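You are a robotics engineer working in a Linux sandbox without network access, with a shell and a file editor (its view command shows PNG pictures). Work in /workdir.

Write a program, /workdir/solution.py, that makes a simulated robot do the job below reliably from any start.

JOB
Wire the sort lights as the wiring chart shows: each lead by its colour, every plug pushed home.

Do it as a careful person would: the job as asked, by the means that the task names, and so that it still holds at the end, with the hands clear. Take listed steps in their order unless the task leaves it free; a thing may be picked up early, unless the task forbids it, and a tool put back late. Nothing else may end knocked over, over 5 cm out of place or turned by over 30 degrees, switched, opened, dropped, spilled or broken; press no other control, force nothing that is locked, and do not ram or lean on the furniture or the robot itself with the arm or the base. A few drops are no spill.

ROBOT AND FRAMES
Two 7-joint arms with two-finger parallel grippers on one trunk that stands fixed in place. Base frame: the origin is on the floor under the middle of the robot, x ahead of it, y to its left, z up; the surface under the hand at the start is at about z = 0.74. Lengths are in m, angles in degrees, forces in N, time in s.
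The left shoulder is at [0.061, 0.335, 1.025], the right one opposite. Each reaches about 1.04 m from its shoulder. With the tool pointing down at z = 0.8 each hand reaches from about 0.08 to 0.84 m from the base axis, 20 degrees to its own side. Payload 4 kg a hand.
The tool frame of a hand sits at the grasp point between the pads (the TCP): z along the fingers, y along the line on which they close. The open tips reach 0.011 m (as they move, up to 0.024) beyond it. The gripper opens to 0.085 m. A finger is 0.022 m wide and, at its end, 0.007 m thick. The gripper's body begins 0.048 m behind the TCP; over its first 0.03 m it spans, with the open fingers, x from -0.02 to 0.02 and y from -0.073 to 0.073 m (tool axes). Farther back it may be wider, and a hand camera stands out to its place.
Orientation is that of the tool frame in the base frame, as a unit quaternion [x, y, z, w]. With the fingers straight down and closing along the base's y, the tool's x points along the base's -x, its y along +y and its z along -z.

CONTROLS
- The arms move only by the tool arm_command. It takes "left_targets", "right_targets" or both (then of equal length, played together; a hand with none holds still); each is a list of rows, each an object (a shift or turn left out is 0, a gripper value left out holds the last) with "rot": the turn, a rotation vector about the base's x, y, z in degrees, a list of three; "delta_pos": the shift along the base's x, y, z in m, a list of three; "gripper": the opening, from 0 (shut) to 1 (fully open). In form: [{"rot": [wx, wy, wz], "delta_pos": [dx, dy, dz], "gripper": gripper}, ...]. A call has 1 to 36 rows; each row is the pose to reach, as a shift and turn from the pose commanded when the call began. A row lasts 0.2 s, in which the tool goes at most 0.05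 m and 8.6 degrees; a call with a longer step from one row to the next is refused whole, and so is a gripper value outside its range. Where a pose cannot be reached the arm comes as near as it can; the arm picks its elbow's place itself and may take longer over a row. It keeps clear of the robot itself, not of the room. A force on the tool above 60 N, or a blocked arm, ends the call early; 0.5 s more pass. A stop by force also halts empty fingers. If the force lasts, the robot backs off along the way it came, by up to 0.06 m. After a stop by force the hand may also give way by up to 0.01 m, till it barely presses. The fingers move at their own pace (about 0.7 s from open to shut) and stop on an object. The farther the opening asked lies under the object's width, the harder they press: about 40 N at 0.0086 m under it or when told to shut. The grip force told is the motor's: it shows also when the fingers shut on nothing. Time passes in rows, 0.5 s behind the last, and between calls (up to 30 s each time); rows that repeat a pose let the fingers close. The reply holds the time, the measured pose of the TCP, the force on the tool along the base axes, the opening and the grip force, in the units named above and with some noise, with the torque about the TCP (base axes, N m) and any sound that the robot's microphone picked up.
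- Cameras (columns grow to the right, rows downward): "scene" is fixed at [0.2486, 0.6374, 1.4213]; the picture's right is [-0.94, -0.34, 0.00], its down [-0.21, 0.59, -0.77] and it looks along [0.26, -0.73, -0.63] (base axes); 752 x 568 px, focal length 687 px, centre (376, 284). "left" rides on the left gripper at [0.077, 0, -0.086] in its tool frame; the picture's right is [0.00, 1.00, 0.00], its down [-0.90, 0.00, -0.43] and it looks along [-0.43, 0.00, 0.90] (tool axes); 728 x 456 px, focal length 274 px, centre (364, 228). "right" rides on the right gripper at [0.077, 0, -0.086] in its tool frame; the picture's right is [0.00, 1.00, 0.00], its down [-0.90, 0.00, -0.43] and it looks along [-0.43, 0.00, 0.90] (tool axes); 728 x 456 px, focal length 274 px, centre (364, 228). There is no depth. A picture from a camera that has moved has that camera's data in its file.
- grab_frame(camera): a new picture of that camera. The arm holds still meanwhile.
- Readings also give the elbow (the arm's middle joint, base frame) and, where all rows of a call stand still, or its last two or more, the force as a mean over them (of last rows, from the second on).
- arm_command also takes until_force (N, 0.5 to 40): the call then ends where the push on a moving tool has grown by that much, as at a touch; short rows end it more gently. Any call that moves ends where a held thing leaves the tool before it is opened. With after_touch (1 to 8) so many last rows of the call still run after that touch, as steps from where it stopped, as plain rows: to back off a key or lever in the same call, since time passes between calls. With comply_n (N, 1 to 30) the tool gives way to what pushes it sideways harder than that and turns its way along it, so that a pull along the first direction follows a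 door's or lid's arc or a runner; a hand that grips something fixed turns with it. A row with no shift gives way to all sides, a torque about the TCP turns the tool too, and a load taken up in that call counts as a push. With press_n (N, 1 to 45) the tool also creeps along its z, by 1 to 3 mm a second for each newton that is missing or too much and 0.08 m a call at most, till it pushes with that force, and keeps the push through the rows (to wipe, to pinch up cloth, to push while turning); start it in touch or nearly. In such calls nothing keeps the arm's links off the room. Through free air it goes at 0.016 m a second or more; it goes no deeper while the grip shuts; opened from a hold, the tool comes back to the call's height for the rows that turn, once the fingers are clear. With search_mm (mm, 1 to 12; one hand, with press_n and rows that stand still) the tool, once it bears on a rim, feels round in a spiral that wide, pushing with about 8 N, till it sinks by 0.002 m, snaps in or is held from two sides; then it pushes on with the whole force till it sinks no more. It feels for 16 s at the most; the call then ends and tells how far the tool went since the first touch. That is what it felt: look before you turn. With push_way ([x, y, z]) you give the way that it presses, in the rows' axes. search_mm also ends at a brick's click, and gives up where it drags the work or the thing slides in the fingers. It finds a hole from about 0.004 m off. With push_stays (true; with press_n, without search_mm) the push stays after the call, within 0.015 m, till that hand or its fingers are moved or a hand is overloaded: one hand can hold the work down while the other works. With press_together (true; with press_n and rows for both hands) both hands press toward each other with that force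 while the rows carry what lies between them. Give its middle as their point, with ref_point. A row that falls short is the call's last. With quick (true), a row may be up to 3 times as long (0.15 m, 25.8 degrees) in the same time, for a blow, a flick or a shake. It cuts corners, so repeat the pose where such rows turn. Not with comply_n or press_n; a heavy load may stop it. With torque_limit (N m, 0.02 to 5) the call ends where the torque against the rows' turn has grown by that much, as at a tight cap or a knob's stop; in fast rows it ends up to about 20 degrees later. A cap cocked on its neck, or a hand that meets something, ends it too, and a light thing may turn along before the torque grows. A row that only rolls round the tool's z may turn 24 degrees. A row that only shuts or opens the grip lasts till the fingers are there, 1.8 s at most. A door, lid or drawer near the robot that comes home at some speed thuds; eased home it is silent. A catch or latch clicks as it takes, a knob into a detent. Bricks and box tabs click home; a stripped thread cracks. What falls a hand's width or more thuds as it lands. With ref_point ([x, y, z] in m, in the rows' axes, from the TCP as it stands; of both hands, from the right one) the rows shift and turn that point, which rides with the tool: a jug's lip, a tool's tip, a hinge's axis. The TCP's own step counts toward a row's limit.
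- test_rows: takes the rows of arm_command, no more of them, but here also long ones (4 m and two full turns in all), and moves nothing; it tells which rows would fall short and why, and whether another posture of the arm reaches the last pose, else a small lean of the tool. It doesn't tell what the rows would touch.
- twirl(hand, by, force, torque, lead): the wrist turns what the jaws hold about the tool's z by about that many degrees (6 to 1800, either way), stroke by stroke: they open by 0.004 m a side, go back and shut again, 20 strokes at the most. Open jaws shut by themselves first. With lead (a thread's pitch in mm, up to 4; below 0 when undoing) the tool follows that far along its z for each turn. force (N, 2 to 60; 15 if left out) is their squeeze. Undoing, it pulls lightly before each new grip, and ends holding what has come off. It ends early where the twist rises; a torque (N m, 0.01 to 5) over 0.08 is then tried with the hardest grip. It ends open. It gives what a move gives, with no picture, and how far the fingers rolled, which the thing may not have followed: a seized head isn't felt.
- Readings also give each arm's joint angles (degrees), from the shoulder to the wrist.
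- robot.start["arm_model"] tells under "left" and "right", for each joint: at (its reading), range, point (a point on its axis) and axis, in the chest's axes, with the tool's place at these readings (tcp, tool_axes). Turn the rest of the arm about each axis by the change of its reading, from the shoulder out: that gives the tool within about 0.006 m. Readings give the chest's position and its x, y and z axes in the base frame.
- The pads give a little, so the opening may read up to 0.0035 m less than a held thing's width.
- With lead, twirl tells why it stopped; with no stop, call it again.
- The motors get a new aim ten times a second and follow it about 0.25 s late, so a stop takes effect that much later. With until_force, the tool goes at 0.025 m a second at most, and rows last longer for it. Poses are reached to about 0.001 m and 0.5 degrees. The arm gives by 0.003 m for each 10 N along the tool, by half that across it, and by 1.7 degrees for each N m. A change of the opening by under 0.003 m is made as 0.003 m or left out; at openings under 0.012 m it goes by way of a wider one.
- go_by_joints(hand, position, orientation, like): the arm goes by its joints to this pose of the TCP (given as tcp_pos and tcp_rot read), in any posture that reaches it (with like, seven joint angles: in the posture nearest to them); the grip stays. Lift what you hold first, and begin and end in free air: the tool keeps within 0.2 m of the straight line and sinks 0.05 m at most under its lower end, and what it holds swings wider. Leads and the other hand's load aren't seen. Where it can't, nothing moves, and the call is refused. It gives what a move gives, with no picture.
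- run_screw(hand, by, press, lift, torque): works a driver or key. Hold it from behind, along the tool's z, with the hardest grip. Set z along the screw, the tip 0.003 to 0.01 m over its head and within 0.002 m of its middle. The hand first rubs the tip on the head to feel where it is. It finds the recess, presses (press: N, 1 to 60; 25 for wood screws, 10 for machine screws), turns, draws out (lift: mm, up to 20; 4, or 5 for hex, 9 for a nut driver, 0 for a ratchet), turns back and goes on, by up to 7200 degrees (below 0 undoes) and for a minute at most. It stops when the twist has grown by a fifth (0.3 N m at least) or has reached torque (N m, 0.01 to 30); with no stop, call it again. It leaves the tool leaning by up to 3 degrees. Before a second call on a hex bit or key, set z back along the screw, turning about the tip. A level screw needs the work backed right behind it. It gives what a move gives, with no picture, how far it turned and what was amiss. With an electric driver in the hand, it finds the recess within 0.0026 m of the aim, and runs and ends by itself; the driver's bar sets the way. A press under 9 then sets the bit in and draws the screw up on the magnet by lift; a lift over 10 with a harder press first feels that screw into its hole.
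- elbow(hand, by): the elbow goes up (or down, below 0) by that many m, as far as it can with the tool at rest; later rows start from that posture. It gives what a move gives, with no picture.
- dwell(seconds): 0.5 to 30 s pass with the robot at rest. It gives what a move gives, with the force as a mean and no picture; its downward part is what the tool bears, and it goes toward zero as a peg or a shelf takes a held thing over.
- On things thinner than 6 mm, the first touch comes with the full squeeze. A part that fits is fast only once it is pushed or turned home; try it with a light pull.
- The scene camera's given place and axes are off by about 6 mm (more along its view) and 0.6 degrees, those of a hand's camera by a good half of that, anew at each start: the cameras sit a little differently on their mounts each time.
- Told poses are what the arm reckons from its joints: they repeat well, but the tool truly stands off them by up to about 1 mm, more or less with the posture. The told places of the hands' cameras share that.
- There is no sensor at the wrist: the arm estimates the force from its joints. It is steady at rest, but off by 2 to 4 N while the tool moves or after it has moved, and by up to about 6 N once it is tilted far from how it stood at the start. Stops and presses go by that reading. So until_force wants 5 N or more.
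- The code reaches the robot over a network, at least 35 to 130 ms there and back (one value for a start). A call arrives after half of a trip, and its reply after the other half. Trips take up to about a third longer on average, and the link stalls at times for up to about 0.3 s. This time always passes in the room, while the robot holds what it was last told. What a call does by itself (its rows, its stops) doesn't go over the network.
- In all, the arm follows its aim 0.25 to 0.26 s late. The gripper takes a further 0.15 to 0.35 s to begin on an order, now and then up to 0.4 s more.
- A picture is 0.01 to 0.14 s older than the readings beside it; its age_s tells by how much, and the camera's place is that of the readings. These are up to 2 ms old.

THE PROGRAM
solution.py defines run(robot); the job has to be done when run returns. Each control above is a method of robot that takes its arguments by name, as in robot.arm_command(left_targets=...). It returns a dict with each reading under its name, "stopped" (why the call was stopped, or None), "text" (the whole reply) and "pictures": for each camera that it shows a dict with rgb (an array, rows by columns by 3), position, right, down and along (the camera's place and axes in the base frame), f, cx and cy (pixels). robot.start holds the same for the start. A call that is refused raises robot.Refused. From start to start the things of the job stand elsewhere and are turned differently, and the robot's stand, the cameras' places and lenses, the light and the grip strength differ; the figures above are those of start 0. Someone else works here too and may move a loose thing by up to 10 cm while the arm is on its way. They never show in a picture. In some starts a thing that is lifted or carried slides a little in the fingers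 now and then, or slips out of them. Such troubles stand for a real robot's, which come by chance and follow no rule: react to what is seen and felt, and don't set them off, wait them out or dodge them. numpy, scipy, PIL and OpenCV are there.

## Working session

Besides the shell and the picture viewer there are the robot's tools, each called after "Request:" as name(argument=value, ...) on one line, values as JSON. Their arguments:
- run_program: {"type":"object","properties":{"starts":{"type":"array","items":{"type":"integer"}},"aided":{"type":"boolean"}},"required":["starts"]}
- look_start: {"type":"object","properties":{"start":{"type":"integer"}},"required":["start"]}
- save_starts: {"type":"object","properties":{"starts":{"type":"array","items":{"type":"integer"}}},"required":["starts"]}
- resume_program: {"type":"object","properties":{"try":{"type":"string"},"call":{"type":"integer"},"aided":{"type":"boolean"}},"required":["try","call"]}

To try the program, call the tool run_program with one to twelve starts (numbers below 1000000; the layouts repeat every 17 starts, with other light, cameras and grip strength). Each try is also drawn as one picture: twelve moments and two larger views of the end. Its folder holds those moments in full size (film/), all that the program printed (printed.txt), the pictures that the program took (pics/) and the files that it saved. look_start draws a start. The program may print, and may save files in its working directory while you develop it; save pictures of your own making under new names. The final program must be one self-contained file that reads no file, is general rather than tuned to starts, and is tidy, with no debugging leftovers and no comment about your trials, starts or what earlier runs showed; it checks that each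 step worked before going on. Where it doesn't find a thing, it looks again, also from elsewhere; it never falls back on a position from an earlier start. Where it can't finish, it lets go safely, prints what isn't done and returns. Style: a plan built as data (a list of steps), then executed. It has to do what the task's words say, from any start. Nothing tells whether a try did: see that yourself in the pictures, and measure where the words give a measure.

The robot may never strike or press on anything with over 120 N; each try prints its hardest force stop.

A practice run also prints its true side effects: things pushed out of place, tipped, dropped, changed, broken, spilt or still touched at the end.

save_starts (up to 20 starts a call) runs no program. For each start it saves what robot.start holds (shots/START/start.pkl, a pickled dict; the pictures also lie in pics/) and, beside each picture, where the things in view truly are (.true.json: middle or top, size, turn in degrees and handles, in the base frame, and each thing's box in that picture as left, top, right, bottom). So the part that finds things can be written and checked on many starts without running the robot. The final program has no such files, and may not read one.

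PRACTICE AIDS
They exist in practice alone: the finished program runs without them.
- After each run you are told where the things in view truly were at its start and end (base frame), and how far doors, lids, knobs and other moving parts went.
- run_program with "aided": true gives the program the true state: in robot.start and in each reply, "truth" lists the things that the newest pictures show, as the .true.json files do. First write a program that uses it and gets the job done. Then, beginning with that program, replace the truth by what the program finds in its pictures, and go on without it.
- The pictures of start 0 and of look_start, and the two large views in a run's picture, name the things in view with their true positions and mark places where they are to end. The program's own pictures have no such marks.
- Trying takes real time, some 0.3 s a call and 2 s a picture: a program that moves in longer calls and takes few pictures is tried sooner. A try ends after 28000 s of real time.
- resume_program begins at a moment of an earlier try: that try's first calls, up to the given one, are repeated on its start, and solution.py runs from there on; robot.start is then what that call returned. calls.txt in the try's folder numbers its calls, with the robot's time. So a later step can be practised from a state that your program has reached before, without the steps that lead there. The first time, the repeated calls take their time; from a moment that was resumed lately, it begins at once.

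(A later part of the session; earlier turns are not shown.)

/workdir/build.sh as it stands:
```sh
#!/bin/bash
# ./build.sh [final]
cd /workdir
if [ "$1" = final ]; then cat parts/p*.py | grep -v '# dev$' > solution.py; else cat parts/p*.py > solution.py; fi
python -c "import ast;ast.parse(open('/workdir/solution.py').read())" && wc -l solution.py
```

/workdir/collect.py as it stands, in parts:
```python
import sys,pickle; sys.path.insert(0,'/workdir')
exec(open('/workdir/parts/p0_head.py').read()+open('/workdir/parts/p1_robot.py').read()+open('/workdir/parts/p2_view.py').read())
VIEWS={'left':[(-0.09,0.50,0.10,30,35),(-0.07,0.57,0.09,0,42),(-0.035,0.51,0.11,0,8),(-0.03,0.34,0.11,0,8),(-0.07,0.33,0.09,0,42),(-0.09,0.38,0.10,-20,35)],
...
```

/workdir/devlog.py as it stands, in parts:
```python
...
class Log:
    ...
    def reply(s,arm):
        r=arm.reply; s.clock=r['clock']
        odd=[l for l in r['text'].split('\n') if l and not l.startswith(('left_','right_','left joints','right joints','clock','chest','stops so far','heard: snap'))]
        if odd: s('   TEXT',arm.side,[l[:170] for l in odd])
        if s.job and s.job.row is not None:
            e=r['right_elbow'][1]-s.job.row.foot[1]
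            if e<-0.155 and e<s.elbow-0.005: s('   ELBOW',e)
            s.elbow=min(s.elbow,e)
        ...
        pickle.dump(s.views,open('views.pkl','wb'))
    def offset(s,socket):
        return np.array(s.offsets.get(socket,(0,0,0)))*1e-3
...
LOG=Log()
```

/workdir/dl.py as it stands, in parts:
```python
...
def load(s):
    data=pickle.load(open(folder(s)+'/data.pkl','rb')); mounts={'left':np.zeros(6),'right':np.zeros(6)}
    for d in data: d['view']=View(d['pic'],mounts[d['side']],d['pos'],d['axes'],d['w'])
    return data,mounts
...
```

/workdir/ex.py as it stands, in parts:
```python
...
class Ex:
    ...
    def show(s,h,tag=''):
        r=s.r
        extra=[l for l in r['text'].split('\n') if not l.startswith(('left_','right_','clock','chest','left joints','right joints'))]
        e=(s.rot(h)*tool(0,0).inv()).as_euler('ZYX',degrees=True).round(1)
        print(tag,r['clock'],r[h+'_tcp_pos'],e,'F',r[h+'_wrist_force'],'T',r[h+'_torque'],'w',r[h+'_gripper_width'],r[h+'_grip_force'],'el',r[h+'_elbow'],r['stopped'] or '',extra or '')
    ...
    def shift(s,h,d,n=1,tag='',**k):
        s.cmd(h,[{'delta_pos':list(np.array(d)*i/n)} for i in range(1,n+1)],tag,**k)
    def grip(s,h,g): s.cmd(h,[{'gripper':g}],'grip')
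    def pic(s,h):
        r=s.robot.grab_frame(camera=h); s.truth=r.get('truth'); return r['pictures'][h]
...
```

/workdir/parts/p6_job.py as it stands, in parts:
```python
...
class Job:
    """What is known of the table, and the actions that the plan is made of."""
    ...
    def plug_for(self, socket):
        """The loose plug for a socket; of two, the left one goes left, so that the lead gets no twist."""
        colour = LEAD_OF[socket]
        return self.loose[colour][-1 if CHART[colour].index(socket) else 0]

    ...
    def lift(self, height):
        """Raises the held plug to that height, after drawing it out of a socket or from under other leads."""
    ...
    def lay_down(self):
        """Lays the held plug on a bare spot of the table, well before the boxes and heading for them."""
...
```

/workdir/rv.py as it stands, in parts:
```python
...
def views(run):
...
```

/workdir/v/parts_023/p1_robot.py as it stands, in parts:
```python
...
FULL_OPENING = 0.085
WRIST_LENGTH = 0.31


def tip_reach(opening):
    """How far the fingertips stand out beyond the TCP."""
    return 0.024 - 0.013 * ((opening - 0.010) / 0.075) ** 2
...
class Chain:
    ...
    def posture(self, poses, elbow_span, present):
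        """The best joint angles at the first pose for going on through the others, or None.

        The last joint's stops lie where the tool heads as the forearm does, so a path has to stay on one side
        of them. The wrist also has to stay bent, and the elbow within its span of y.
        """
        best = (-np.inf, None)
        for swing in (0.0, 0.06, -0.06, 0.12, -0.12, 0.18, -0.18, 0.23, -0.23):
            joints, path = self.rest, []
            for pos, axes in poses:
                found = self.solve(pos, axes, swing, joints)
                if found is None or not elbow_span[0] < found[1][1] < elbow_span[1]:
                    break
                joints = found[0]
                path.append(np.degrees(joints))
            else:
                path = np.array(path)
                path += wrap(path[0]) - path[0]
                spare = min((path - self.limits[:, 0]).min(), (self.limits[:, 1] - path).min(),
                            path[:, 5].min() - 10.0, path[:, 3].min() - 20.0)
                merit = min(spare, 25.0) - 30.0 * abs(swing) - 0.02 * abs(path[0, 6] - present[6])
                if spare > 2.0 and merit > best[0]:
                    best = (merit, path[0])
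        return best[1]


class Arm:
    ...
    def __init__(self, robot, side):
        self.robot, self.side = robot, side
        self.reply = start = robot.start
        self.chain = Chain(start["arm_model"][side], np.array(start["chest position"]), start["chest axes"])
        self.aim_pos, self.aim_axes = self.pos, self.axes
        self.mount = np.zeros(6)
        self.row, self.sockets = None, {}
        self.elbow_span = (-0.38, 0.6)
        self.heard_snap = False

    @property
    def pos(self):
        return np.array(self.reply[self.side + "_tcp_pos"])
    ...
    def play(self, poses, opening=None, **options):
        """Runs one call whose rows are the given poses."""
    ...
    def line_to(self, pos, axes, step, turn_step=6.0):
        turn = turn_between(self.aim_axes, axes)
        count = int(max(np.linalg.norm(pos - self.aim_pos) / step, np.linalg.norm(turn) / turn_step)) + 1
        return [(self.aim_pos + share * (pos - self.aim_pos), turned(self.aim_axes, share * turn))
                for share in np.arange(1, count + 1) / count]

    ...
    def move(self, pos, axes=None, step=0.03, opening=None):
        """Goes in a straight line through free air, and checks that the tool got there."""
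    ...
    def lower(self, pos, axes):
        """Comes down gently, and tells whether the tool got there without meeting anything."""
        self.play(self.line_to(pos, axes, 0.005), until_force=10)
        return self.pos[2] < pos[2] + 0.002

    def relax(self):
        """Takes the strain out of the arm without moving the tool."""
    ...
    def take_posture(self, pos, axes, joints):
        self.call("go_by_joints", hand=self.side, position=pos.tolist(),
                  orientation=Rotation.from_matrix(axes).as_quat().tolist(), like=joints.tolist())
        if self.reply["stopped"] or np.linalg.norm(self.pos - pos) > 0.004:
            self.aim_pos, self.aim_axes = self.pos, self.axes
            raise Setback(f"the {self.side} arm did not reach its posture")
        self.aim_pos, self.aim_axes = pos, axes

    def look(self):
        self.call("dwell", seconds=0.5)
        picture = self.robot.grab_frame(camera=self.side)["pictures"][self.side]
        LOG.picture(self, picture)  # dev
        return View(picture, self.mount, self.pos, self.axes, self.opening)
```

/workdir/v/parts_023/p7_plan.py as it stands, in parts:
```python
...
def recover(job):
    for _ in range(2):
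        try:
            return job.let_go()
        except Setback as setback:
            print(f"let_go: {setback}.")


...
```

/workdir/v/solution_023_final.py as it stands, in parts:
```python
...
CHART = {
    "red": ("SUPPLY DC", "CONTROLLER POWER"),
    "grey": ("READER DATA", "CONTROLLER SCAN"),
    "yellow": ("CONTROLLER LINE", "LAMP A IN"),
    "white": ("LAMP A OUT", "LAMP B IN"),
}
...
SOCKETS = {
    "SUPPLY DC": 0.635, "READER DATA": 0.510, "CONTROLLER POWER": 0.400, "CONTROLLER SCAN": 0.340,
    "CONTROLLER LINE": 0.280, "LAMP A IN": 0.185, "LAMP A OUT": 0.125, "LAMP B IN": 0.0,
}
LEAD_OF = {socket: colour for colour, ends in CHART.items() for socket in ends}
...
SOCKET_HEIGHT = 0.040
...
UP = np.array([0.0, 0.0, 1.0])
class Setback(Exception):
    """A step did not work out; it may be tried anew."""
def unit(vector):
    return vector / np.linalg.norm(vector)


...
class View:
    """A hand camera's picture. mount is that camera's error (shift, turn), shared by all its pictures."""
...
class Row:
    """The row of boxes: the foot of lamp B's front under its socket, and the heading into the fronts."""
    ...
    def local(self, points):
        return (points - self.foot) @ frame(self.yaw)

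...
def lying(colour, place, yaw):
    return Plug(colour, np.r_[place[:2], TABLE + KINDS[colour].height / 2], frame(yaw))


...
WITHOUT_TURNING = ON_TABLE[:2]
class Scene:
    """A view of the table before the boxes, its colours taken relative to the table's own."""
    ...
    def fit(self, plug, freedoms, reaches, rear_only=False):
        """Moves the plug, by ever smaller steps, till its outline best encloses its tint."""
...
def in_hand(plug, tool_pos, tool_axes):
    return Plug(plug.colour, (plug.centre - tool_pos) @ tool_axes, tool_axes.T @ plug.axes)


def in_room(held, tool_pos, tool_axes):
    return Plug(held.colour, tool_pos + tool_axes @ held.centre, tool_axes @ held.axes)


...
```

View /workdir/v/a.png

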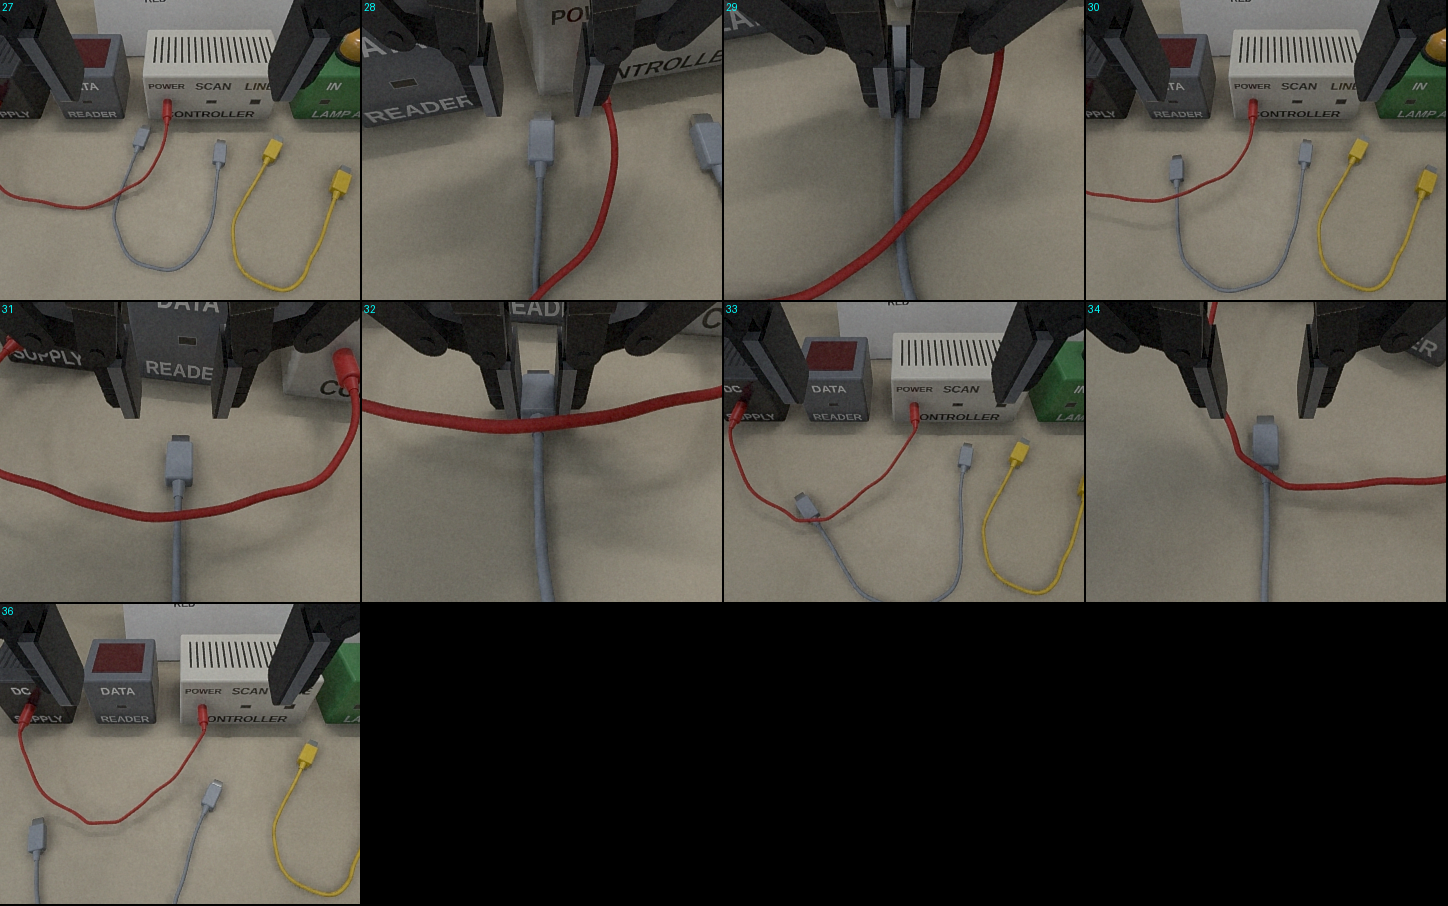

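```bash
cd /workdir; sed -n 196,224p runs/028_start120/calls.txt | tr '\n' ';'; cat ex.py | head -50
```

```text
196 275.5 s arm_command;197 276.5 s dwell;198 276.6 s grab_frame;199 278.3 s arm_command;200 280.9 s arm_command;201 281.6 s arm_command;202 282.9 s arm_command;203 284.0 s dwell;204 284.0 s grab_frame;205 284.8 s arm_command;206 286.1 s arm_command;207 287.4 s arm_command;208 288.5 s arm_command;209 289.9 s arm_command;210 291.4 s arm_command;211 292.1 s arm_command;212 292.9 s arm_command;213 293.7 s arm_command;214 294.8 s arm_command;215 296.1 s arm_command;216 297.1 s arm_command;217 297.8 s arm_command;218 298.6 s arm_command;219 299.3 s arm_command;220 301.5 s arm_command;221 302.9 s arm_command;222 303.6 s arm_command;223 307.1 s go_by_joints;224 308.9 s arm_command;import numpy as np
from scipy.spatial.transform import Rotation as Rot
def tool(yaw, tilt):
    return Rot.from_euler('z', yaw, degrees=True)*Rot.from_euler('y', -tilt, degrees=True)*Rot.from_quat([0,1,0,0])
KNOWN={'stopped','text','clock','truth','pictures','chest position','chest axes','arm_model'}
class Ex:
    def __init__(s,robot): s.robot=robot; s.r=robot.start; s.truth=robot.start.get('truth')
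    def pos(s,h): return np.array(s.r[h+'_tcp_pos'])
    def rot(s,h): return Rot.from_quat(s.r[h+'_tcp_rot'])
    def show(s,h,tag=''):
        r=s.r
        extra=[l for l in r['text'].split('\n') if not l.startswith(('left_','right_','clock','chest','left joints','right joints'))]
        e=(s.rot(h)*tool(0,0).inv()).as_euler('ZYX',degrees=True).round(1)
        print(tag,r['clock'],r[h+'_tcp_pos'],e,'F',r[h+'_wrist_force'],'T',r[h+'_torque'],'w',r[h+'_gripper_width'],r[h+'_grip_force'],'el',r[h+'_elbow'],r['stopped'] or '',extra or '')
    def cmd(s,h,rows,tag='',**k):
        s.r=s.robot.arm_command(**{h+'_targets':rows},**k); s.show(h,tag)
    def move(s,h,p,R=None,g=None,step=0.04,tag='',**k):
        d=np.array(p)-s.pos(h); w=np.zeros(3) if R is None else (R*s.rot(h).inv()).as_rotvec(degrees=True)
        n=int(max(1,np.ceil(np.linalg.norm(d)/step),np.ceil(np.linalg.norm(w)/7)))
        rows=[{'delta_pos':list(d*i/n),'rot':list(w*i/n)} for i in range(1,n+1)]
        if g is not None:
            for x in rows: x['gripper']=g
        s.cmd(h,rows,tag,**k)
    def shift(s,h,d,n=1,tag='',**k):
        s.cmd(h,[{'delta_pos':list(np.array(d)*i/n)} for i in range(1,n+1)],tag,**k)
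    def grip(s,h,g): s.cmd(h,[{'gripper':g}],'grip')
    def pic(s,h):
        r=s.robot.grab_frame(camera=h); s.truth=r.get('truth'); return r['pictures'][h]
    def tr(s,name):
        for t in s.truth or []:
            if t['name']==name: print('   ',t['name'],t['centre'],t.get('yaw'),t.get('tilt'),t.get('foot_top_z'))
    def pick(s,h,c,yaw,tilt=15,back=0.003,zt=0.7671):
        hd=np.array([np.cos(np.radians(yaw)),np.sin(np.radians(yaw)),0])
        p=np.array([c[0],c[1],zt])-hd*(back+(zt-c[2])*np.tan(np.radians(tilt)))
        s.move(h,p+[0,0,0.05],tool(yaw,tilt),0.45,tag='above'); s.pic(h)
        s.move(h,p+[0,0,0.005],tool(yaw,tilt)); s.move(h,p,tool(yaw,tilt),tag='down')
        s.grip(h,0); s.pic(h)
        return (np.array(c)-s.pos(h)), s.rot(h)
    def push(s,h,hd,step=0.0015,n=60,fmax=48,gain=1.0,after=0):
        p0=s.pos(h); R0=s.rot(h); hd=np.array(hd,float); snapped=None
        for i in range(n):
            d=p0-s.pos(h); d=(d-hd*(d@hd))*gain+hd*step
            w=(R0*s.rot(h).inv()).as_rotvec(degrees=True)*gain
            s.cmd(h,[{'delta_pos':list(d),'rot':list(w)}],'push')
            if 'heard' in s.r['text'] and snapped is None: snapped=i
            if snapped is not None and i>=snapped+after: break
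            if -np.dot(s.r[h+'_wrist_force'],hd)>fmax: break
```

```bash
cd /workdir && cat > solution.py <<'E'
import sys; sys.path.insert(0,'/workdir')
from ex import *
def run(robot):
    e=Ex(robot); h='left'
    e.show(h,'start'); e.pic(h); e.pic('scene')
    for k in range(3):
        F=np.array(e.r['left_wrist_force'])
        e.shift(h,0.0005*F,n=4,tag='yield')
    e.pic(h)
    e.grip(h,0.029/0.085); e.pic(h)
    for k in range(4):
        e.shift(h,[0,0,0.02],n=4,tag='up',until_force=10); e.pic(h)
    e.pic('scene')
E
```

```text
(no output)
```

Request:
resume_program(try="028_start120", call=209)

```text
start 120: the program ran to its end; ended at 301 s after 17 calls; force stops 0; side effects: light red lead is still touched; picture: runs/029_start120/film.png
truly, at the start (base frame, m): red lead middle [0.439, 0.164, 0.744]; red plug middle [0.485, 0.282, 0.746], turned -56.0 degrees; red plug middle [0.566, 0.159, 0.747], turned -59.0 degrees; grey lead middle [0.501, 0.059, 0.743]; grey plug middle [0.612, 0.092, 0.745], turned -104.0 degrees; grey plug middle [0.586, -0.016, 0.745], turned -100.0 degrees; yellow lead middle [0.483, -0.072, 0.743]; yellow plug middle [0.592, -0.087, 0.747], turned -122.0 degrees; yellow plug middle [0.544, -0.163, 0.747], turned -122.0 degrees; white lead middle [0.349, -0.267, 0.735]; white plug middle [0.456, -0.234, 0.747], turned -99.0 degrees; white plug middle [0.44, -0.333, 0.747], turned -99.0 degrees
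truly, at the end (base frame, m): red lead middle [0.548, 0.173, 0.815]; red plug middle [0.634, 0.288, 0.78], turned -85.0 degrees; red plug middle [0.634, 0.057, 0.78], turned -95.0 degrees; grey lead middle [0.46, 0.059, 0.743]; grey plug middle [0.513, 0.177, 0.745], turned -56.0 degrees; grey plug middle [0.585, -0.014, 0.745], turned -105.0 degrees; yellow lead middle [0.483, -0.072, 0.743]; yellow plug middle [0.592, -0.087, 0.747], turned -122.0 degrees; yellow plug middle [0.544, -0.163, 0.747], turned -122.0 degrees; white lead middle [0.349, -0.267, 0.735]; white plug middle [0.456, -0.234, 0.747], turned -99.0 degrees; white plug middle [0.44, -0.333, 0.747], turned -99.0 degrees; wiring chart middle [0.893, -0.031, 0.873], turned -89.0 degrees
start 289.9 [0.4827, 0.1727, 0.8086] [  1.  -17.2  -1.4] F [28.6, -16.0, -1.6] T [-0.37, -0.46, 0.28] w 0.0168 43.7 el [0.315, 0.346, 1.359]  
yield 291.3 [0.488, 0.1709, 0.8041] [  0.4 -16.1  -0.5] F [12.0, -6.1, -0.5] T [-0.34, -0.2, 0.08] w 0.0168 43.5 el [0.3249, 0.348, 1.3509]  
yield 292.7 [0.4907, 0.1708, 0.8029] [  0.2 -15.6  -0. ] F [7.3, -2.8, 0.1] T [-0.21, 0.05, 0.0] w 0.0168 44.0 el [0.329, 0.3489, 1.3479]  
yield 294.0 [0.4926, 0.1706, 0.8022] [  0.1 -15.3   0.1] F [4.6, -0.9, -0.5] T [-0.17, 0.15, -0.08] w 0.0168 43.9 el [0.3309, 0.3491, 1.347]  
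grip 295.2 [0.493, 0.1715, 0.8013] [  0.1 -14.8   0.3] F [3.5, 2.0, 0.2] T [-0.2, 0.09, -0.15] w 0.0289 0.1 el [0.3331, 0.3509, 1.3451]  
up 296.6 [0.493, 0.1718, 0.8206] [  0.1 -15.1   0.2] F [6.6, 0.9, 0.6] T [-0.12, 0.16, -0.23] w 0.0283 0.0 el [0.32, 0.3588, 1.3539]  
up 298.0 [0.4956, 0.1713, 0.8402] [  0.3 -15.4   0.2] F [9.8, 0.0, -2.7] T [0.0, -0.12, -0.16] w 0.0283 0.1 el [0.3088, 0.366, 1.362]  
up 299.7 [0.5014, 0.1724, 0.8554] [  0.6 -16.1   0.2] F [9.0, -1.0, -3.8] T [-0.02, -0.08, -0.12] w 0.0283 0.0 el [0.301, 0.3699, 1.368] stopped in row 4 (left hand): the force on the tool changed by as much as was asked; the commanded pose now lies on the row's line, as far along as the tool got ["stopped in row 4 (left hand): the force on the tool changed by as much as was asked; the commanded pose now lies on the row's line, as far along as the tool got"]
up 301.2 [0.5067, 0.1729, 0.8655] [  0.8 -16.8  -0. ] F [6.8, 0.8, -2.9] T [-0.21, -0.23, -0.19] w 0.0283 0.0 el [0.2951, 0.3721, 1.371] stopped in row 4 (left hand): the force on the tool changed by as much as was asked; the commanded pose now lies on the row's line, as far along as the tool got ["stopped in row 4 (left hand): the force on the tool changed by as much as was asked; the commanded pose now lies on the row's line, as far along as the tool got"]
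```

```bash
cd /workdir && ls runs/029_start120/pics/*.png && python - <<'E'
from dl import *
E
cat dl.py; python - <<'E'
import glob,numpy as np,cv2
from PIL import Image
F=sorted(glob.glob('/workdir/runs/029_start120/pics/*_left.png'))
ims=[(255*(np.array(Image.open(f).convert('RGB'))[::-1,::-1][0:300,164:564]/255.)**(1/1.4)).astype(np.uint8) for f in F]
print(F)
ims=ims[-8:]
while len(ims)%4: ims.append(ims[0]*0)
Image.fromarray(np.vstack([np.hstack(ims[i:i+4]) for i in range(0,len(ims),4)])).save('/workdir/v/a.png')
E
```

```text
runs/029_start120/pics/241_left.png
runs/029_start120/pics/242_scene.png
runs/029_start120/pics/246_left.png
runs/029_start120/pics/248_left.png
runs/029_start120/pics/250_left.png
runs/029_start120/pics/252_left.png
runs/029_start120/pics/254_left.png
runs/029_start120/pics/256_left.png
runs/029_start120/pics/257_scene.png
import glob,pickle,sys,time
from PIL import Image, ImageDraw
for _f in sorted(glob.glob('/workdir/parts/p*.py')): exec(compile(open(_f).read(),_f,'exec'))
np.set_printoptions(suppress=True,linewidth=200,precision=4)
def folder(s): return [f for f in sorted(glob.glob(f'/workdir/runs/0[01][089]_start{s}')) if glob.glob(f+'/data.pkl')][0]
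def load(s):
    data=pickle.load(open(folder(s)+'/data.pkl','rb')); mounts={'left':np.zeros(6),'right':np.zeros(6)}
    for d in data: d['view']=View(d['pic'],mounts[d['side']],d['pos'],d['axes'],d['w'])
    return data,mounts
def gam(im,g=1.5): return (255*(np.clip(im,0,255)/255.)**(1/g)).astype(np.uint8)
def sheet(ims,cols,out='/workdir/v/a.png',labels=None):
    H=max(i.shape[0] for i in ims)+2;W=max(i.shape[1] for i in ims)+2
    m=np.zeros((H*((len(ims)+cols-1)//cols),W*cols,3),np.uint8)
    for k,i in enumerate(ims):
        if i.ndim==2: i=np.dstack([i]*3)
        m[k//cols*H:k//cols*H+i.shape[0],k%cols*W:k%cols*W+i.shape[1]]=i
    m=Image.fromarray(m)
    if labels:
        dr=ImageDraw.Draw(m)
        for k,l in enumerate(labels): dr.text((k%cols*W+2,k//cols*H+1),str(l),fill=(0,255,255))
    m.save(out)
['/workdir/runs/029_start120/pics/241_left.png', '/workdir/runs/029_start120/pics/246_left.png', '/workdir/runs/029_start120/pics/248_left.png', '/workdir/runs/029_start120/pics/250_left.png', '/workdir/runs/029_start120/pics/252_left.png', '/workdir/runs/029_start120/pics/254_left.png', '/workdir/runs/029_start120/pics/256_left.png']
```

View /workdir/v/a.png

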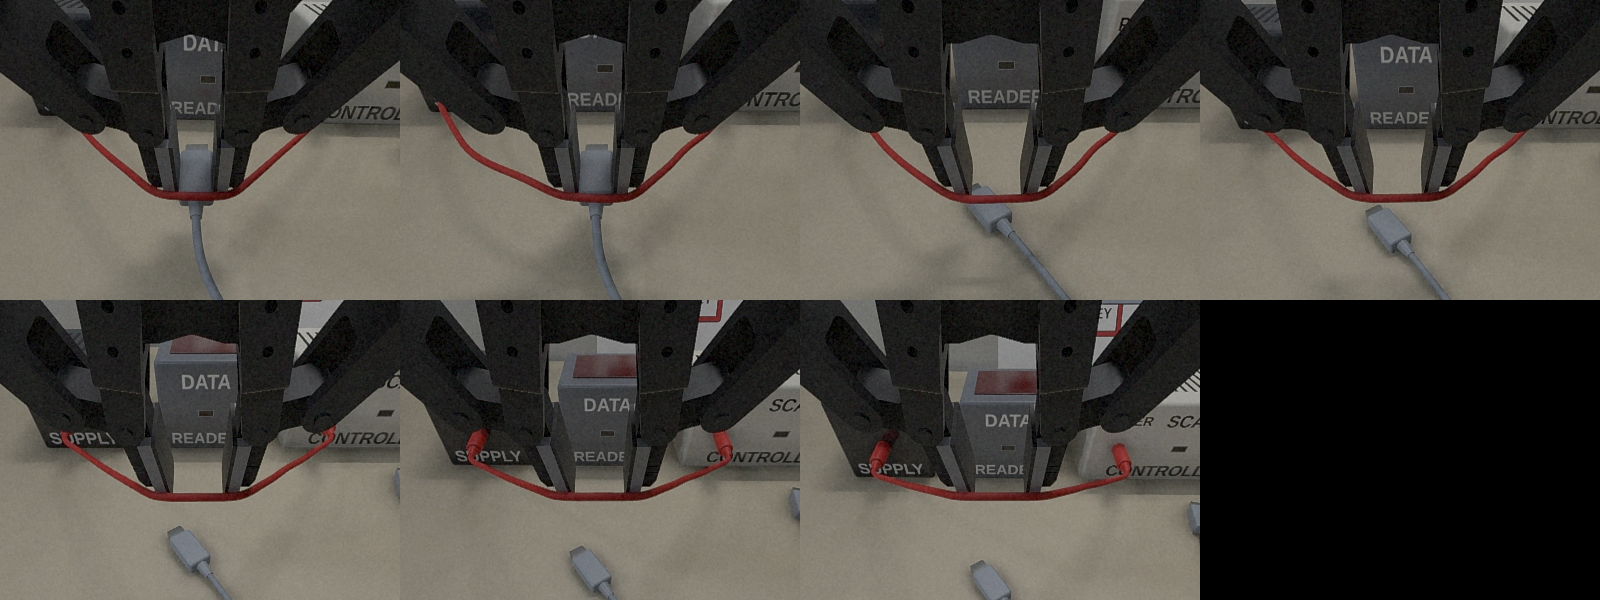

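```bash
cd /workdir && python - <<'E'
def sub(path, a, b):
    s=open(path).read()
    assert s.count(a)==1,(path,a,s.count(a))
    open(path,'w').write(s.replace(a,b))
P1='parts/p1_robot.py'
sub(P1,'''WRIST_LENGTH = 0.31
''','''WRIST_LENGTH = 0.31
# Postures are sought from this one, with the elbow up and the wrist bent down, however the arm stands.
PLAIN_POSTURE = np.radians([0, 25, 0, 80, 0, 80, 145])
SNAG_FORCE = 15.0
''')
sub(P1,'joints, path = self.rest, []','joints, path = PLAIN_POSTURE, []')
sub(P1,'''        self.heard_snap = False

    @property
    def pos''','''        self.heard_snap = self.is_among_leads = False

    @property
    def pos''')
E
sed -n 150,200p parts/p1_robot.py; sed -n 205,222p parts/p6_job.py; sed -n 395,432p parts/p6_job.py; sed -n 14,48p parts/p7_plan.py
```

```text
        if not low + 0.02 < self.reply[self.side + "_elbow"][1] < high - 0.02:
            before = self.reply[self.side + "_elbow"], self.pos  # dev
            with suppress(Setback):
                self.call("elbow", hand=self.side, by=0.05)
            LOG("   tuck", before[0], self.reply[self.side + "_elbow"], ((self.pos - before[1]) * 1e3).round(1))  # dev

    def move(self, pos, axes=None, step=0.03, opening=None):
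        """Goes in a straight line through free air, and checks that the tool got there."""
        axes = self.aim_axes if axes is None else axes
        for _ in range(2):
            poses = self.line_to(pos, axes, step)
            for first in range(0, len(poses), 4):
                self.mind_elbow()
                self.play(poses[first:first + 4], opening)
                if self.reply["stopped"]:
                    raise Setback(f"the {self.side} hand was {self.reply['stopped']}")
            if np.linalg.norm(self.pos - pos) < 0.004 and np.linalg.norm(turn_between(self.axes, axes)) < 2.0:
                return
            LOG("   SHORT", ((self.pos - pos) * 1e3).round(1), turn_between(axes, self.axes).round(1), self.force, np.round(self.joints))  # dev
            if np.linalg.norm(self.force) > 10:
                self.relax()
                raise Setback(f"the {self.side} hand met something")
            self.aim_pos, self.aim_axes = self.pos, self.axes
        raise Setback(f"the {self.side} hand fell short of its aim")

    def place(self, pos, axes):
        """Moves, then takes out what the joints' friction has left over."""
        self.move(pos, axes, step=0.01)
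        for _ in range(3):
            if np.linalg.norm(pos - self.pos) < 0.0005:
                break
            self.play([(self.aim_pos + pos - self.pos, turned(self.aim_axes, turn_between(self.axes, axes)))])

    def lower(self, pos, axes):
        """Comes down gently, and tells whether the tool got there without meeting anything."""
        self.play(self.line_to(pos, axes, 0.005), until_force=10)
        return self.pos[2] < pos[2] + 0.002

    def relax(self):
        """Takes the strain out of the arm without moving the tool."""
        self.play(self.line_to(self.pos, self.axes, 0.005, 1.0))
        for _ in range(3):
            if np.linalg.norm(self.force) < 5:
                break
            self.play(self.line_to(self.aim_pos + 0.0003 * self.force, self.aim_axes, 0.005))
        self.aim_pos, self.aim_axes = self.pos, self.axes

    def grip(self, opening):
        self.play([(self.aim_pos, self.aim_axes)], opening)

    def open_wide(self):
        arm.grip(0.0)
        LOG("   closed", arm.opening)  # dev
        if not -0.003 < arm.opening - grasp.width < 0.002:
            raise Setback(f"the fingers missed the {colour} plug")
        self.fumbles.clear()
        scene, across = Scene(arm.look(), arm.row), arm.axes[:, 1]
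        gripped = lying(colour, plug.centre + across * (across @ (arm.pos - plug.centre)), yaw_of(-arm.axes[:, 0]))
        squared = gripped  # dev
        is_firm = grasp.rank == FIRM and abs(arm.opening - grasp.width) < 0.0012
        if grasp.width > SLEEVE_WIDTH:
            gripped = scene.fit(gripped, WITHOUT_TURNING, (2, 0.6), rear_only=True)
            is_firm = is_firm and scene.match(gripped, rear_only=True) > 0.45
        self.held = in_hand(plug if grasp.width == LEAD_WIDTH else gripped, arm.pos, arm.axes)
        self.first_look = scene.view
        LOG(LOG.n, "gripped", colour, "w", arm.opening, arm.reply[arm.side + "_grip_force"], "F", arm.force, "dz", arm.pos[2] - grasp.pos[2], "fit-plug", ((gripped.centre - squared.centre) @ gripped.axes * 1e3).round(1), "in hand", (self.held.centre * 1e3).round(1), scene.match(gripped, True))  # dev
        return is_firm

    def lift(self, height):
            raise Setback(f"the {colour} plug has not stayed in {socket}")

    def lay_down(self):
        """Lays the held plug on a bare spot of the table, well before the boxes and heading for them."""
        arm, row, colour = self.arm, self.arm.row, self.held.colour
        centre = in_room(self.held, arm.pos, arm.axes).centre
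        _, left, up = row.local(centre)

        def drawback(spot):
            ahead, across, _ = row.local(spot)
            under_leads = sum(ramp(0.05 - abs(across - SOCKETS[socket]), 0.03) for socket in self.entered)
            return (3 * self.scene.clutter(spot, colour) + np.linalg.norm(spot - centre) + 0.1 * under_leads
                    + 0.05 * ramp(0.13 + ahead, 0.04))

        spot = min((row.point(-back, left + aside, 0.0) for back in np.arange(0.09, 0.18, 0.02)
                    for aside in spread(0.06, 0.015)), key=drawback)
        pos, axes = tool_for(self.held, lying(colour, spot, row.yaw))
        LOG("lay down", spot, self.scene.clutter(spot, colour))  # dev
        self.lift(SOCKET_HEIGHT + (0.02 if up > 0.02 else 0.0))
        arm.move(np.r_[pos[:2], arm.aim_pos[2]], axes, step=0.015)
        arm.lower(pos + 0.001 * UP, axes)

    def let_go(self):
        """Sets down what the working hand holds, and brings the hand clear."""
        arm = self.arm
        arm.relax()
        if self.held is not None and arm.opening > 0.001:
            try:
                self.lay_down()
            except Setback as setback:
                print(f"Letting go where it is: {setback}.")
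        self.held = None
        if arm.opening < 0.025:
            arm.grip(arm.opening + 0.012)
        self.rise()

    def clear_hands(self):
        self.rise()
]


def hindrance(job, first, later):
    """How much harder the wiring gets if the one socket is wired before the other."""
    colour = LEAD_OF[first]
    if not (job.loose[colour] and job.loose[LEAD_OF[later]]):
        return 0.0
    scene, other = job.scenes[colour], job.plug_for(later)
    ahead, left, _ = job.row.local(other.centre)
    aside = abs(left - SOCKETS[first])
    behind_plug = ramp(0.075 - aside, 0.02) * ramp(0.075 + ahead, 0.02)
    under_lead = ramp(0.045 - aside, 0.02) * ramp(0.17 + ahead, 0.04)
    near_boxes = ramp(0.06 + ahead, 0.03)
    is_dragged = other.colour != colour and scene.lies_under(job.loose[colour], other)
    is_in_the_way = other.colour != colour and scene.room(job.plug_for(first), other) < FINGER_ROOM + 0.004
    if is_dragged or is_in_the_way: LOG("  rel", first, later, is_dragged, is_in_the_way)  # dev
    return 1.5 * behind_plug + under_lead + 0.2 * near_boxes + 1.5 * is_dragged + 0.5 * is_in_the_way


def wiring_order(job):
    """The sockets still to be wired, in the order in which plugs and leads get least in each other's way."""
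    sockets = [socket for socket in SOCKETS if socket not in job.home]
    hindrances = {pair: hindrance(job, *pair) for pair in permutations(sockets, 2)}

    def trouble(order):
        detours = sum(0.15 * (LEAD_OF[one] != LEAD_OF[other]) + 0.1 * abs(SOCKETS[one] - SOCKETS[other])
                      for one, other in zip(order, order[1:]))
        return detours + sum(hindrances[pair] for pair in combinations(order, 2))

    order = (max if LOG.worst else min)(permutations(sockets), key=trouble)  # dev
    LOG("order", [socket.split()[-1] if socket != "LAMP B IN" else "BIN" for socket in order], trouble(order), "left", {(a[-4:], b[-4:]): round(float(hindrances[a, b]), 1) for a, b in combinations(order, 2) if hindrances[a, b] > 0.25})  # dev
    return order  # dev
    return min(permutations(sockets), key=trouble)
```

```bash
cd /workdir && python - <<'E'
def sub(path, a, b):
    s=open(path).read()
    assert s.count(a)==1,(path,a,s.count(a))
    open(path,'w').write(s.replace(a,b))
P1='parts/p1_robot.py'; P6='parts/p6_job.py'; P7='parts/p7_plan.py'
sub(P1,'''        """Goes in a straight line through free air, and checks that the tool got there."""
        axes = self.aim_axes if axes is None else axes
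''','''        """Goes in a straight line through free air, and checks that the tool got there.

        Once the fingers have been down among the leads, one may hang on them, so a light pull ends the move.
        """
        axes = self.aim_axes if axes is None else axes
        guard = {"until_force": SNAG_FORCE} if self.is_among_leads else {}
''')
sub(P1,'''                self.play(poses[first:first + 4], opening)
                if self.reply["stopped"]:
                    raise Setback(f"the {self.side} hand was {self.reply['stopped']}")
''','''                self.play(poses[first:first + 4], opening, **guard)
                LOG.peak(self)  # dev
                if self.reply["stopped"] or np.linalg.norm(self.force) > SNAG_FORCE:
                    LOG("   SNAG", self.pos, self.force)  # dev
                    self.give_way()
                    raise Setback(f"the {self.side} hand met something or lost its load")
''')
sub(P1,'''            if np.linalg.norm(self.force) > 10:
                self.relax()
                raise Setback(f"the {self.side} hand met something")
''','')
sub(P1,'''        self.play(self.line_to(pos, axes, 0.005), until_force=10)
''','''        self.is_among_leads = True
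        self.play(self.line_to(pos, axes, 0.005), until_force=10)
''')
sub(P1,'''    def grip(self, opening):
''','''    def give_way(self):
        """Follows the force on the tool a little way, so that a lead which has caught on the hand goes slack."""
        if np.linalg.norm(self.force) > 5:
            self.play(self.line_to(self.pos + 0.025 * unit(self.force), self.axes, 0.005), until_force=SNAG_FORCE)
        self.relax()

    def grip(self, opening):
''')
sub(P1,'''            raise Setback(f"the {self.side} arm did not reach its posture")
        self.aim_pos, self.aim_axes = pos, axes
''','''            raise Setback(f"the {self.side} arm did not reach its posture")
        self.aim_pos, self.aim_axes, self.is_among_leads = pos, axes, False
''')
sub(P6,'''            gripped = scene.fit(gripped, WITHOUT_TURNING, (2, 0.6), rear_only=True)
            is_firm = is_firm and scene.match(gripped, rear_only=True) > 0.45
''','''            seen = scene.fit(gripped, WITHOUT_TURNING, (2, 0.6), rear_only=True)
            match = scene.match(seen, rear_only=True)
            # A plug that another lead partly hides is taken to sit where the fingers were aimed.
            gripped, is_firm = seen if match > 0.45 else gripped, is_firm and match > 0.25
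''')
sub(P6,'''        """Lays the held plug on a bare spot of the table, well before the boxes and heading for them."""
''','''        """Lays the held plug on a bare spot well before the boxes, or as near to it as the leads let the hand go."""
''')
sub(P6,'''        self.lift(SOCKET_HEIGHT + (0.02 if up > 0.02 else 0.0))
        arm.move(np.r_[pos[:2], arm.aim_pos[2]], axes, step=0.015)
        arm.lower(pos + 0.001 * UP, axes)
''','''        with suppress(Setback):
            self.lift(SOCKET_HEIGHT + (0.02 if up > 0.02 else 0.0))
            arm.move(np.r_[pos[:2], arm.aim_pos[2]], axes, step=0.015)
        if row.local(in_room(self.held, arm.pos, arm.axes).centre)[0] < -0.035:
            arm.lower(np.r_[arm.aim_pos[:2], pos[2] + 0.001], arm.aim_axes)
''')
sub(P6,'''            try:
                self.lay_down()
            except Setback as setback:
                print(f"Letting go where it is: {setback}.")
''','''            self.lay_down()
''')
sub(P7,'''def wiring_order(job):
''','''def penning(job, colour, later):
    """How much harder it is to wire a socket once both ends of another lead are in, whose loop then cannot give."""
    if LEAD_OF[later] == colour or not job.loose[LEAD_OF[later]]:
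        return 0.0
    high, low = (SOCKETS[end] for end in CHART[colour])
    ahead, left, _ = job.row.local(job.plug_for(later).centre)
    return 2.0 * (low < left < high and ahead > -0.19) + 0.5 * (low < SOCKETS[later] < high)


def wiring_order(job):
''')
sub(P7,'''permutations(sockets, 2)}

''','''permutations(sockets, 2)}
    pennings = {pair: penning(job, *pair) for pair in product(CHART, sockets)}

''')
sub(P7,'''        return detours + sum(hindrances[pair] for pair in combinations(order, 2))
''','''        penned = sum(harder for (colour, later), harder in pennings.items()
                     if harder and set(CHART[colour]).isdisjoint(order[order.index(later):]))
        return detours + penned + sum(hindrances[pair] for pair in combinations(order, 2))
''')
s=open('devlog.py').read()
s=s.replace('''    def offset(s,socket):''','''    top=0
    def peak(s,arm):
        f=float(np.linalg.norm(arm.force))
        if f>max(s.top,7): s.top=f; s('   PEAK',f,arm.is_among_leads)
    def offset(s,socket):''')
open('devlog.py','w').write(s)
E
./build.sh; cp solution.py v/dev_030.py; grep -n '"worst"\|worst=\|all_views=' devlog.py
cat >> solution.py <<'E'


def run(robot):
    import pickle
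    V=pickle.load(open('/workdir/runs/028_start120/views.pkl','rb')); d=V[32]
    if 'arm_model' not in robot.start:
        st=pickle.load(open('/workdir/shots/120/start.pkl','rb'))
        for k in ('arm_model','chest position','chest axes'): robot.start.setdefault(k,st[k])
    job=Job(robot); arm=job.arm=job.arms['left']
    arm.mount[:]=d['mount']; job.row=arm.row=Row(*d['row']); arm.sockets=d['sockets']; arm.is_among_leads=True
    arm.elbow_span=job.row.foot[1]-0.145, job.row.foot[1]+0.95
    job.entered={'SUPPLY DC','CONTROLLER POWER'}
    view=arm.look(); job.first_look=view
    import glob; from PIL import Image
    F=[f for f in sorted(glob.glob('/workdir/runs/028_start120/pics/*.png')) if '/000_' not in f]
    p=dict(V[30]['pic']); p['rgb']=np.array(Image.open(F[30]).convert('RGB'))
    job.scene=Scene(View(p,V[30]['mount'],V[30]['pos'],V[30]['axes'],V[30]['w']),job.row)
    job.held=in_hand(lying('grey',np.array([0.5604,0.1536]),9.0),arm.pos,arm.axes)
    call=arm.call
    def told(control,**k):
        call(control,**k); print(arm.reply['clock'],control,arm.pos,arm.force,arm.opening,(arm.reply['stopped'] or '')[:70])
    arm.call=told
    job.lay_down(); arm.look()
    job.held=None
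    recover(job); arm.look()
E
```

```text
1371 solution.py
28:    worst=False
29:    all_views=False
```

Request:
resume_program(try="028_start120", call=203)

```text
start 120: the program ran to its end; ended at 311 s after 19 calls; force stops 0; side effects: none; picture: runs/030_start120/film.png
truly, at the start (base frame, m): red lead middle [0.439, 0.164, 0.744]; red plug middle [0.485, 0.282, 0.746], turned -56.0 degrees; red plug middle [0.566, 0.159, 0.747], turned -59.0 degrees; grey lead middle [0.501, 0.059, 0.743]; grey plug middle [0.612, 0.092, 0.745], turned -104.0 degrees; grey plug middle [0.586, -0.016, 0.745], turned -100.0 degrees; yellow lead middle [0.483, -0.072, 0.743]; yellow plug middle [0.592, -0.087, 0.747], turned -122.0 degrees; yellow plug middle [0.544, -0.163, 0.747], turned -122.0 degrees; white lead middle [0.349, -0.267, 0.735]; white plug middle [0.456, -0.234, 0.747], turned -99.0 degrees; white plug middle [0.44, -0.333, 0.747], turned -99.0 degrees
truly, at the end (base frame, m): red lead middle [0.543, 0.176, 0.764]; red plug middle [0.635, 0.29, 0.78], turned -89.0 degrees; red plug middle [0.634, 0.056, 0.78], turned -93.0 degrees; grey lead middle [0.462, 0.059, 0.743]; grey plug middle [0.521, 0.169, 0.745], turned -63.0 degrees; grey plug middle [0.586, -0.015, 0.745], turned -103.0 degrees; yellow lead middle [0.483, -0.072, 0.743]; yellow plug middle [0.592, -0.087, 0.747], turned -122.0 degrees; yellow plug middle [0.544, -0.163, 0.747], turned -122.0 degrees; white lead middle [0.349, -0.267, 0.735]; white plug middle [0.456, -0.234, 0.747], turned -99.0 degrees; white plug middle [0.44, -0.333, 0.747], turned -99.0 degrees
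286.3 arm_command [0.5458 0.152  0.7733] [-0.7  0.4  0.9] 0.0172 
288.1 arm_command [0.5156 0.1516 0.7788] [-0.8  1.8  1.6] 0.0168 
289.5 arm_command [0.5155 0.152  0.8019] [-0.4  1.3  0.4] 0.0168 
292.1 arm_command [0.491  0.1695 0.8039] [ 7.1 -1.5 -0.4] 0.0172 stopped in row 4 (left hand): the force on the tool changed by as much
293.7 arm_command [0.5129 0.1657 0.8002] [ 1.4  1.5 -1.1] 0.0168 
294.6 arm_command [0.5105 0.1667 0.7982] [ 0.6  2.3 -0.5] 0.0168 
296.4 arm_command [0.5107 0.1674 0.7713] [0.7 2.4 7.6] 0.0168 
297.4 dwell [0.5107 0.1674 0.7713] [0.9 2.2 7.4] 0.0168 
298.3 arm_command [0.5102 0.1675 0.7713] [1.7 1.5 2.8] 0.0168 
299.4 arm_command [0.5102 0.1675 0.7712] [2.1 1.6 1.5] 0.0289 
302.4 arm_command [0.511  0.168  0.8303] [-1.   3.6  0.2] 0.0289 
304.1 arm_command [0.5108 0.1681 0.8598] [-1.7  2.  -0.5] 0.0289 
308.6 arm_command [0.4852 0.1683 0.9559] [-0.8  1.1  0.4] 0.0289 
310.1 arm_command [0.4792 0.1686 0.9798] [-1.   2.3 -0.1] 0.0289 
311.2 dwell [0.4791 0.1686 0.9798] [-1.   2.3  0. ] 0.0289
```

```bash
cd /workdir; ./build.sh && tail -5 solution.py
```

```text
1371 solution.py
                break
    if job.row is not None:
        execute(job, [Step(Job.clear_hands, ())])
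    missing = [f"the {LEAD_OF[socket]} plug is not home in {socket}" for socket in SOCKETS if socket not in job.home]
    print("Not done: " + "; ".join(missing) + "." if missing else "All eight plugs are home.")
```

Request:
run_program(starts=[120,121,126])

```text
start 120: the program ran to its end; ended at 795 s after 512 calls; force stops 0; side effects: none; picture: runs/031_start120/film.png
truly, at the start (base frame, m): red lead middle [0.439, 0.164, 0.744]; red plug middle [0.485, 0.282, 0.746], turned -56.0 degrees; red plug middle [0.566, 0.159, 0.747], turned -59.0 degrees; grey lead middle [0.501, 0.059, 0.743]; grey plug middle [0.612, 0.092, 0.745], turned -104.0 degrees; grey plug middle [0.586, -0.016, 0.745], turned -100.0 degrees; yellow lead middle [0.483, -0.072, 0.743]; yellow plug middle [0.592, -0.087, 0.747], turned -122.0 degrees; yellow plug middle [0.544, -0.163, 0.747], turned -122.0 degrees; white lead middle [0.349, -0.267, 0.735]; white plug middle [0.456, -0.234, 0.747], turned -99.0 degrees; white plug middle [0.44, -0.333, 0.747], turned -99.0 degrees
truly, at the end (base frame, m): red lead middle [0.546, 0.17, 0.763]; red plug middle [0.635, 0.29, 0.78], turned -89.0 degrees; red plug middle [0.635, 0.055, 0.78], turned -90.0 degrees; grey lead middle [0.542, 0.08, 0.76]; grey plug middle [0.634, 0.165, 0.78], turned -90.0 degrees; grey plug middle [0.634, -0.005, 0.78], turned -90.0 degrees; yellow lead middle [0.539, -0.113, 0.761]; yellow plug middle [0.636, -0.065, 0.78], turned -90.0 degrees; yellow plug middle [0.636, -0.16, 0.78], turned -90.0 degrees; white lead middle [0.539, -0.282, 0.761]; white plug middle [0.636, -0.22, 0.78], turned -90.0 degrees; white plug middle [0.636, -0.345, 0.78], turned -90.0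 degrees
plug_in CONTROLLER POWER: the red plug has to be laid in a better place first.
All eight plugs are home.

start 121: the program ran to its end; ended at 719 s after 479 calls; force stops 0; side effects: none; picture: runs/031_start121/film.png
truly, at the start (base frame, m): red lead middle [0.526, 0.277, 0.743]; red plug middle [0.634, 0.346, 0.746], turned -93.0 degrees; red plug middle [0.625, 0.196, 0.746], turned -93.0 degrees; grey lead middle [0.539, 0.08, 0.743]; grey plug middle [0.639, 0.135, 0.745], turned -90.0 degrees; grey plug middle [0.639, 0.025, 0.745], turned -90.0 degrees; yellow lead middle [0.539, -0.128, 0.743]; yellow plug middle [0.647, -0.106, 0.747], turned -103.0 degrees; yellow plug middle [0.628, -0.194, 0.747], turned -103.0 degrees; white lead middle [0.536, -0.32, 0.743]; white plug middle [0.633, -0.261, 0.747], turned -85.0 degrees; white plug middle [0.642, -0.361, 0.747], turned -85.0 degrees
truly, at the end (base frame, m): red lead middle [0.595, 0.122, 0.763]; red plug middle [0.685, 0.24, 0.78], turned -90.0 degrees; red plug middle [0.684, 0.005, 0.779], turned -91.0 degrees; grey lead middle [0.592, 0.03, 0.76]; grey plug middle [0.684, 0.115, 0.78], turned -90.0 degrees; grey plug middle [0.684, -0.055, 0.78], turned -90.0 degrees; yellow lead middle [0.589, -0.163, 0.761]; yellow plug middle [0.686, -0.115, 0.78], turned -90.0 degrees; yellow plug middle [0.686, -0.21, 0.78], turned -90.0 degrees; white lead middle [0.589, -0.332, 0.761]; white plug middle [0.686, -0.27, 0.78], turned -90.0 degrees; white plug middle [0.686, -0.395, 0.78], turned -90.0 degrees; spray bottle trigger middle [0.2, 0.623, 0.975], turned to -0.0 degrees (shut 0.0, open 20.0)
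truly, parts that move: spray bottle trigger turns from 0 (shut) to 20 (open) degrees: -0 at the start, -0 to -0 on the way, -0 at the end
inspect CONTROLLER SCAN: the left hand fell short of its aim.
All eight plugs are home.

start 126: the program ran to its end; ended at 790 s after 516 calls; force stops 0; side effects: none; picture: runs/031_start126/film.png
truly, at the start (base frame, m): red lead middle [0.412, 0.171, 0.743]; red plug middle [0.453, 0.292, 0.746], turned -55.0 degrees; red plug middle [0.539, 0.169, 0.746], turned -55.0 degrees; grey lead middle [0.476, -0.047, 0.743]; grey plug middle [0.545, 0.044, 0.745], turned -66.0 degrees; grey plug middle [0.59, -0.057, 0.745], turned -66.0 degrees; yellow lead middle [0.464, -0.116, 0.745]; yellow plug middle [0.574, -0.116, 0.747], turned -115.0 degrees; yellow plug middle [0.538, -0.198, 0.747], turned -114.0 degrees; white lead middle [0.423, -0.286, 0.743]; white plug middle [0.535, -0.269, 0.747], turned -107.0 degrees; white plug middle [0.505, -0.364, 0.747], turned -107.0 degrees
truly, at the end (base frame, m): red lead middle [0.547, 0.172, 0.76]; red plug middle [0.635, 0.29, 0.78], turned -90.0 degrees; red plug middle [0.635, 0.055, 0.78], turned -90.0 degrees; grey lead middle [0.542, 0.079, 0.761]; grey plug middle [0.634, 0.164, 0.78], turned -89.0 degrees; grey plug middle [0.634, -0.005, 0.78], turned -90.0 degrees; yellow lead middle [0.539, -0.113, 0.761]; yellow plug middle [0.636, -0.065, 0.78], turned -90.0 degrees; yellow plug middle [0.636, -0.16, 0.78], turned -90.0 degrees; white lead middle [0.539, -0.283, 0.761]; white plug middle [0.636, -0.22, 0.78], turned -90.0 degrees; white plug middle [0.636, -0.345, 0.78], turned -90.0 degrees
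plug_in READER DATA: the grey plug has to be laid in a better place first.
All eight plugs are home.
```

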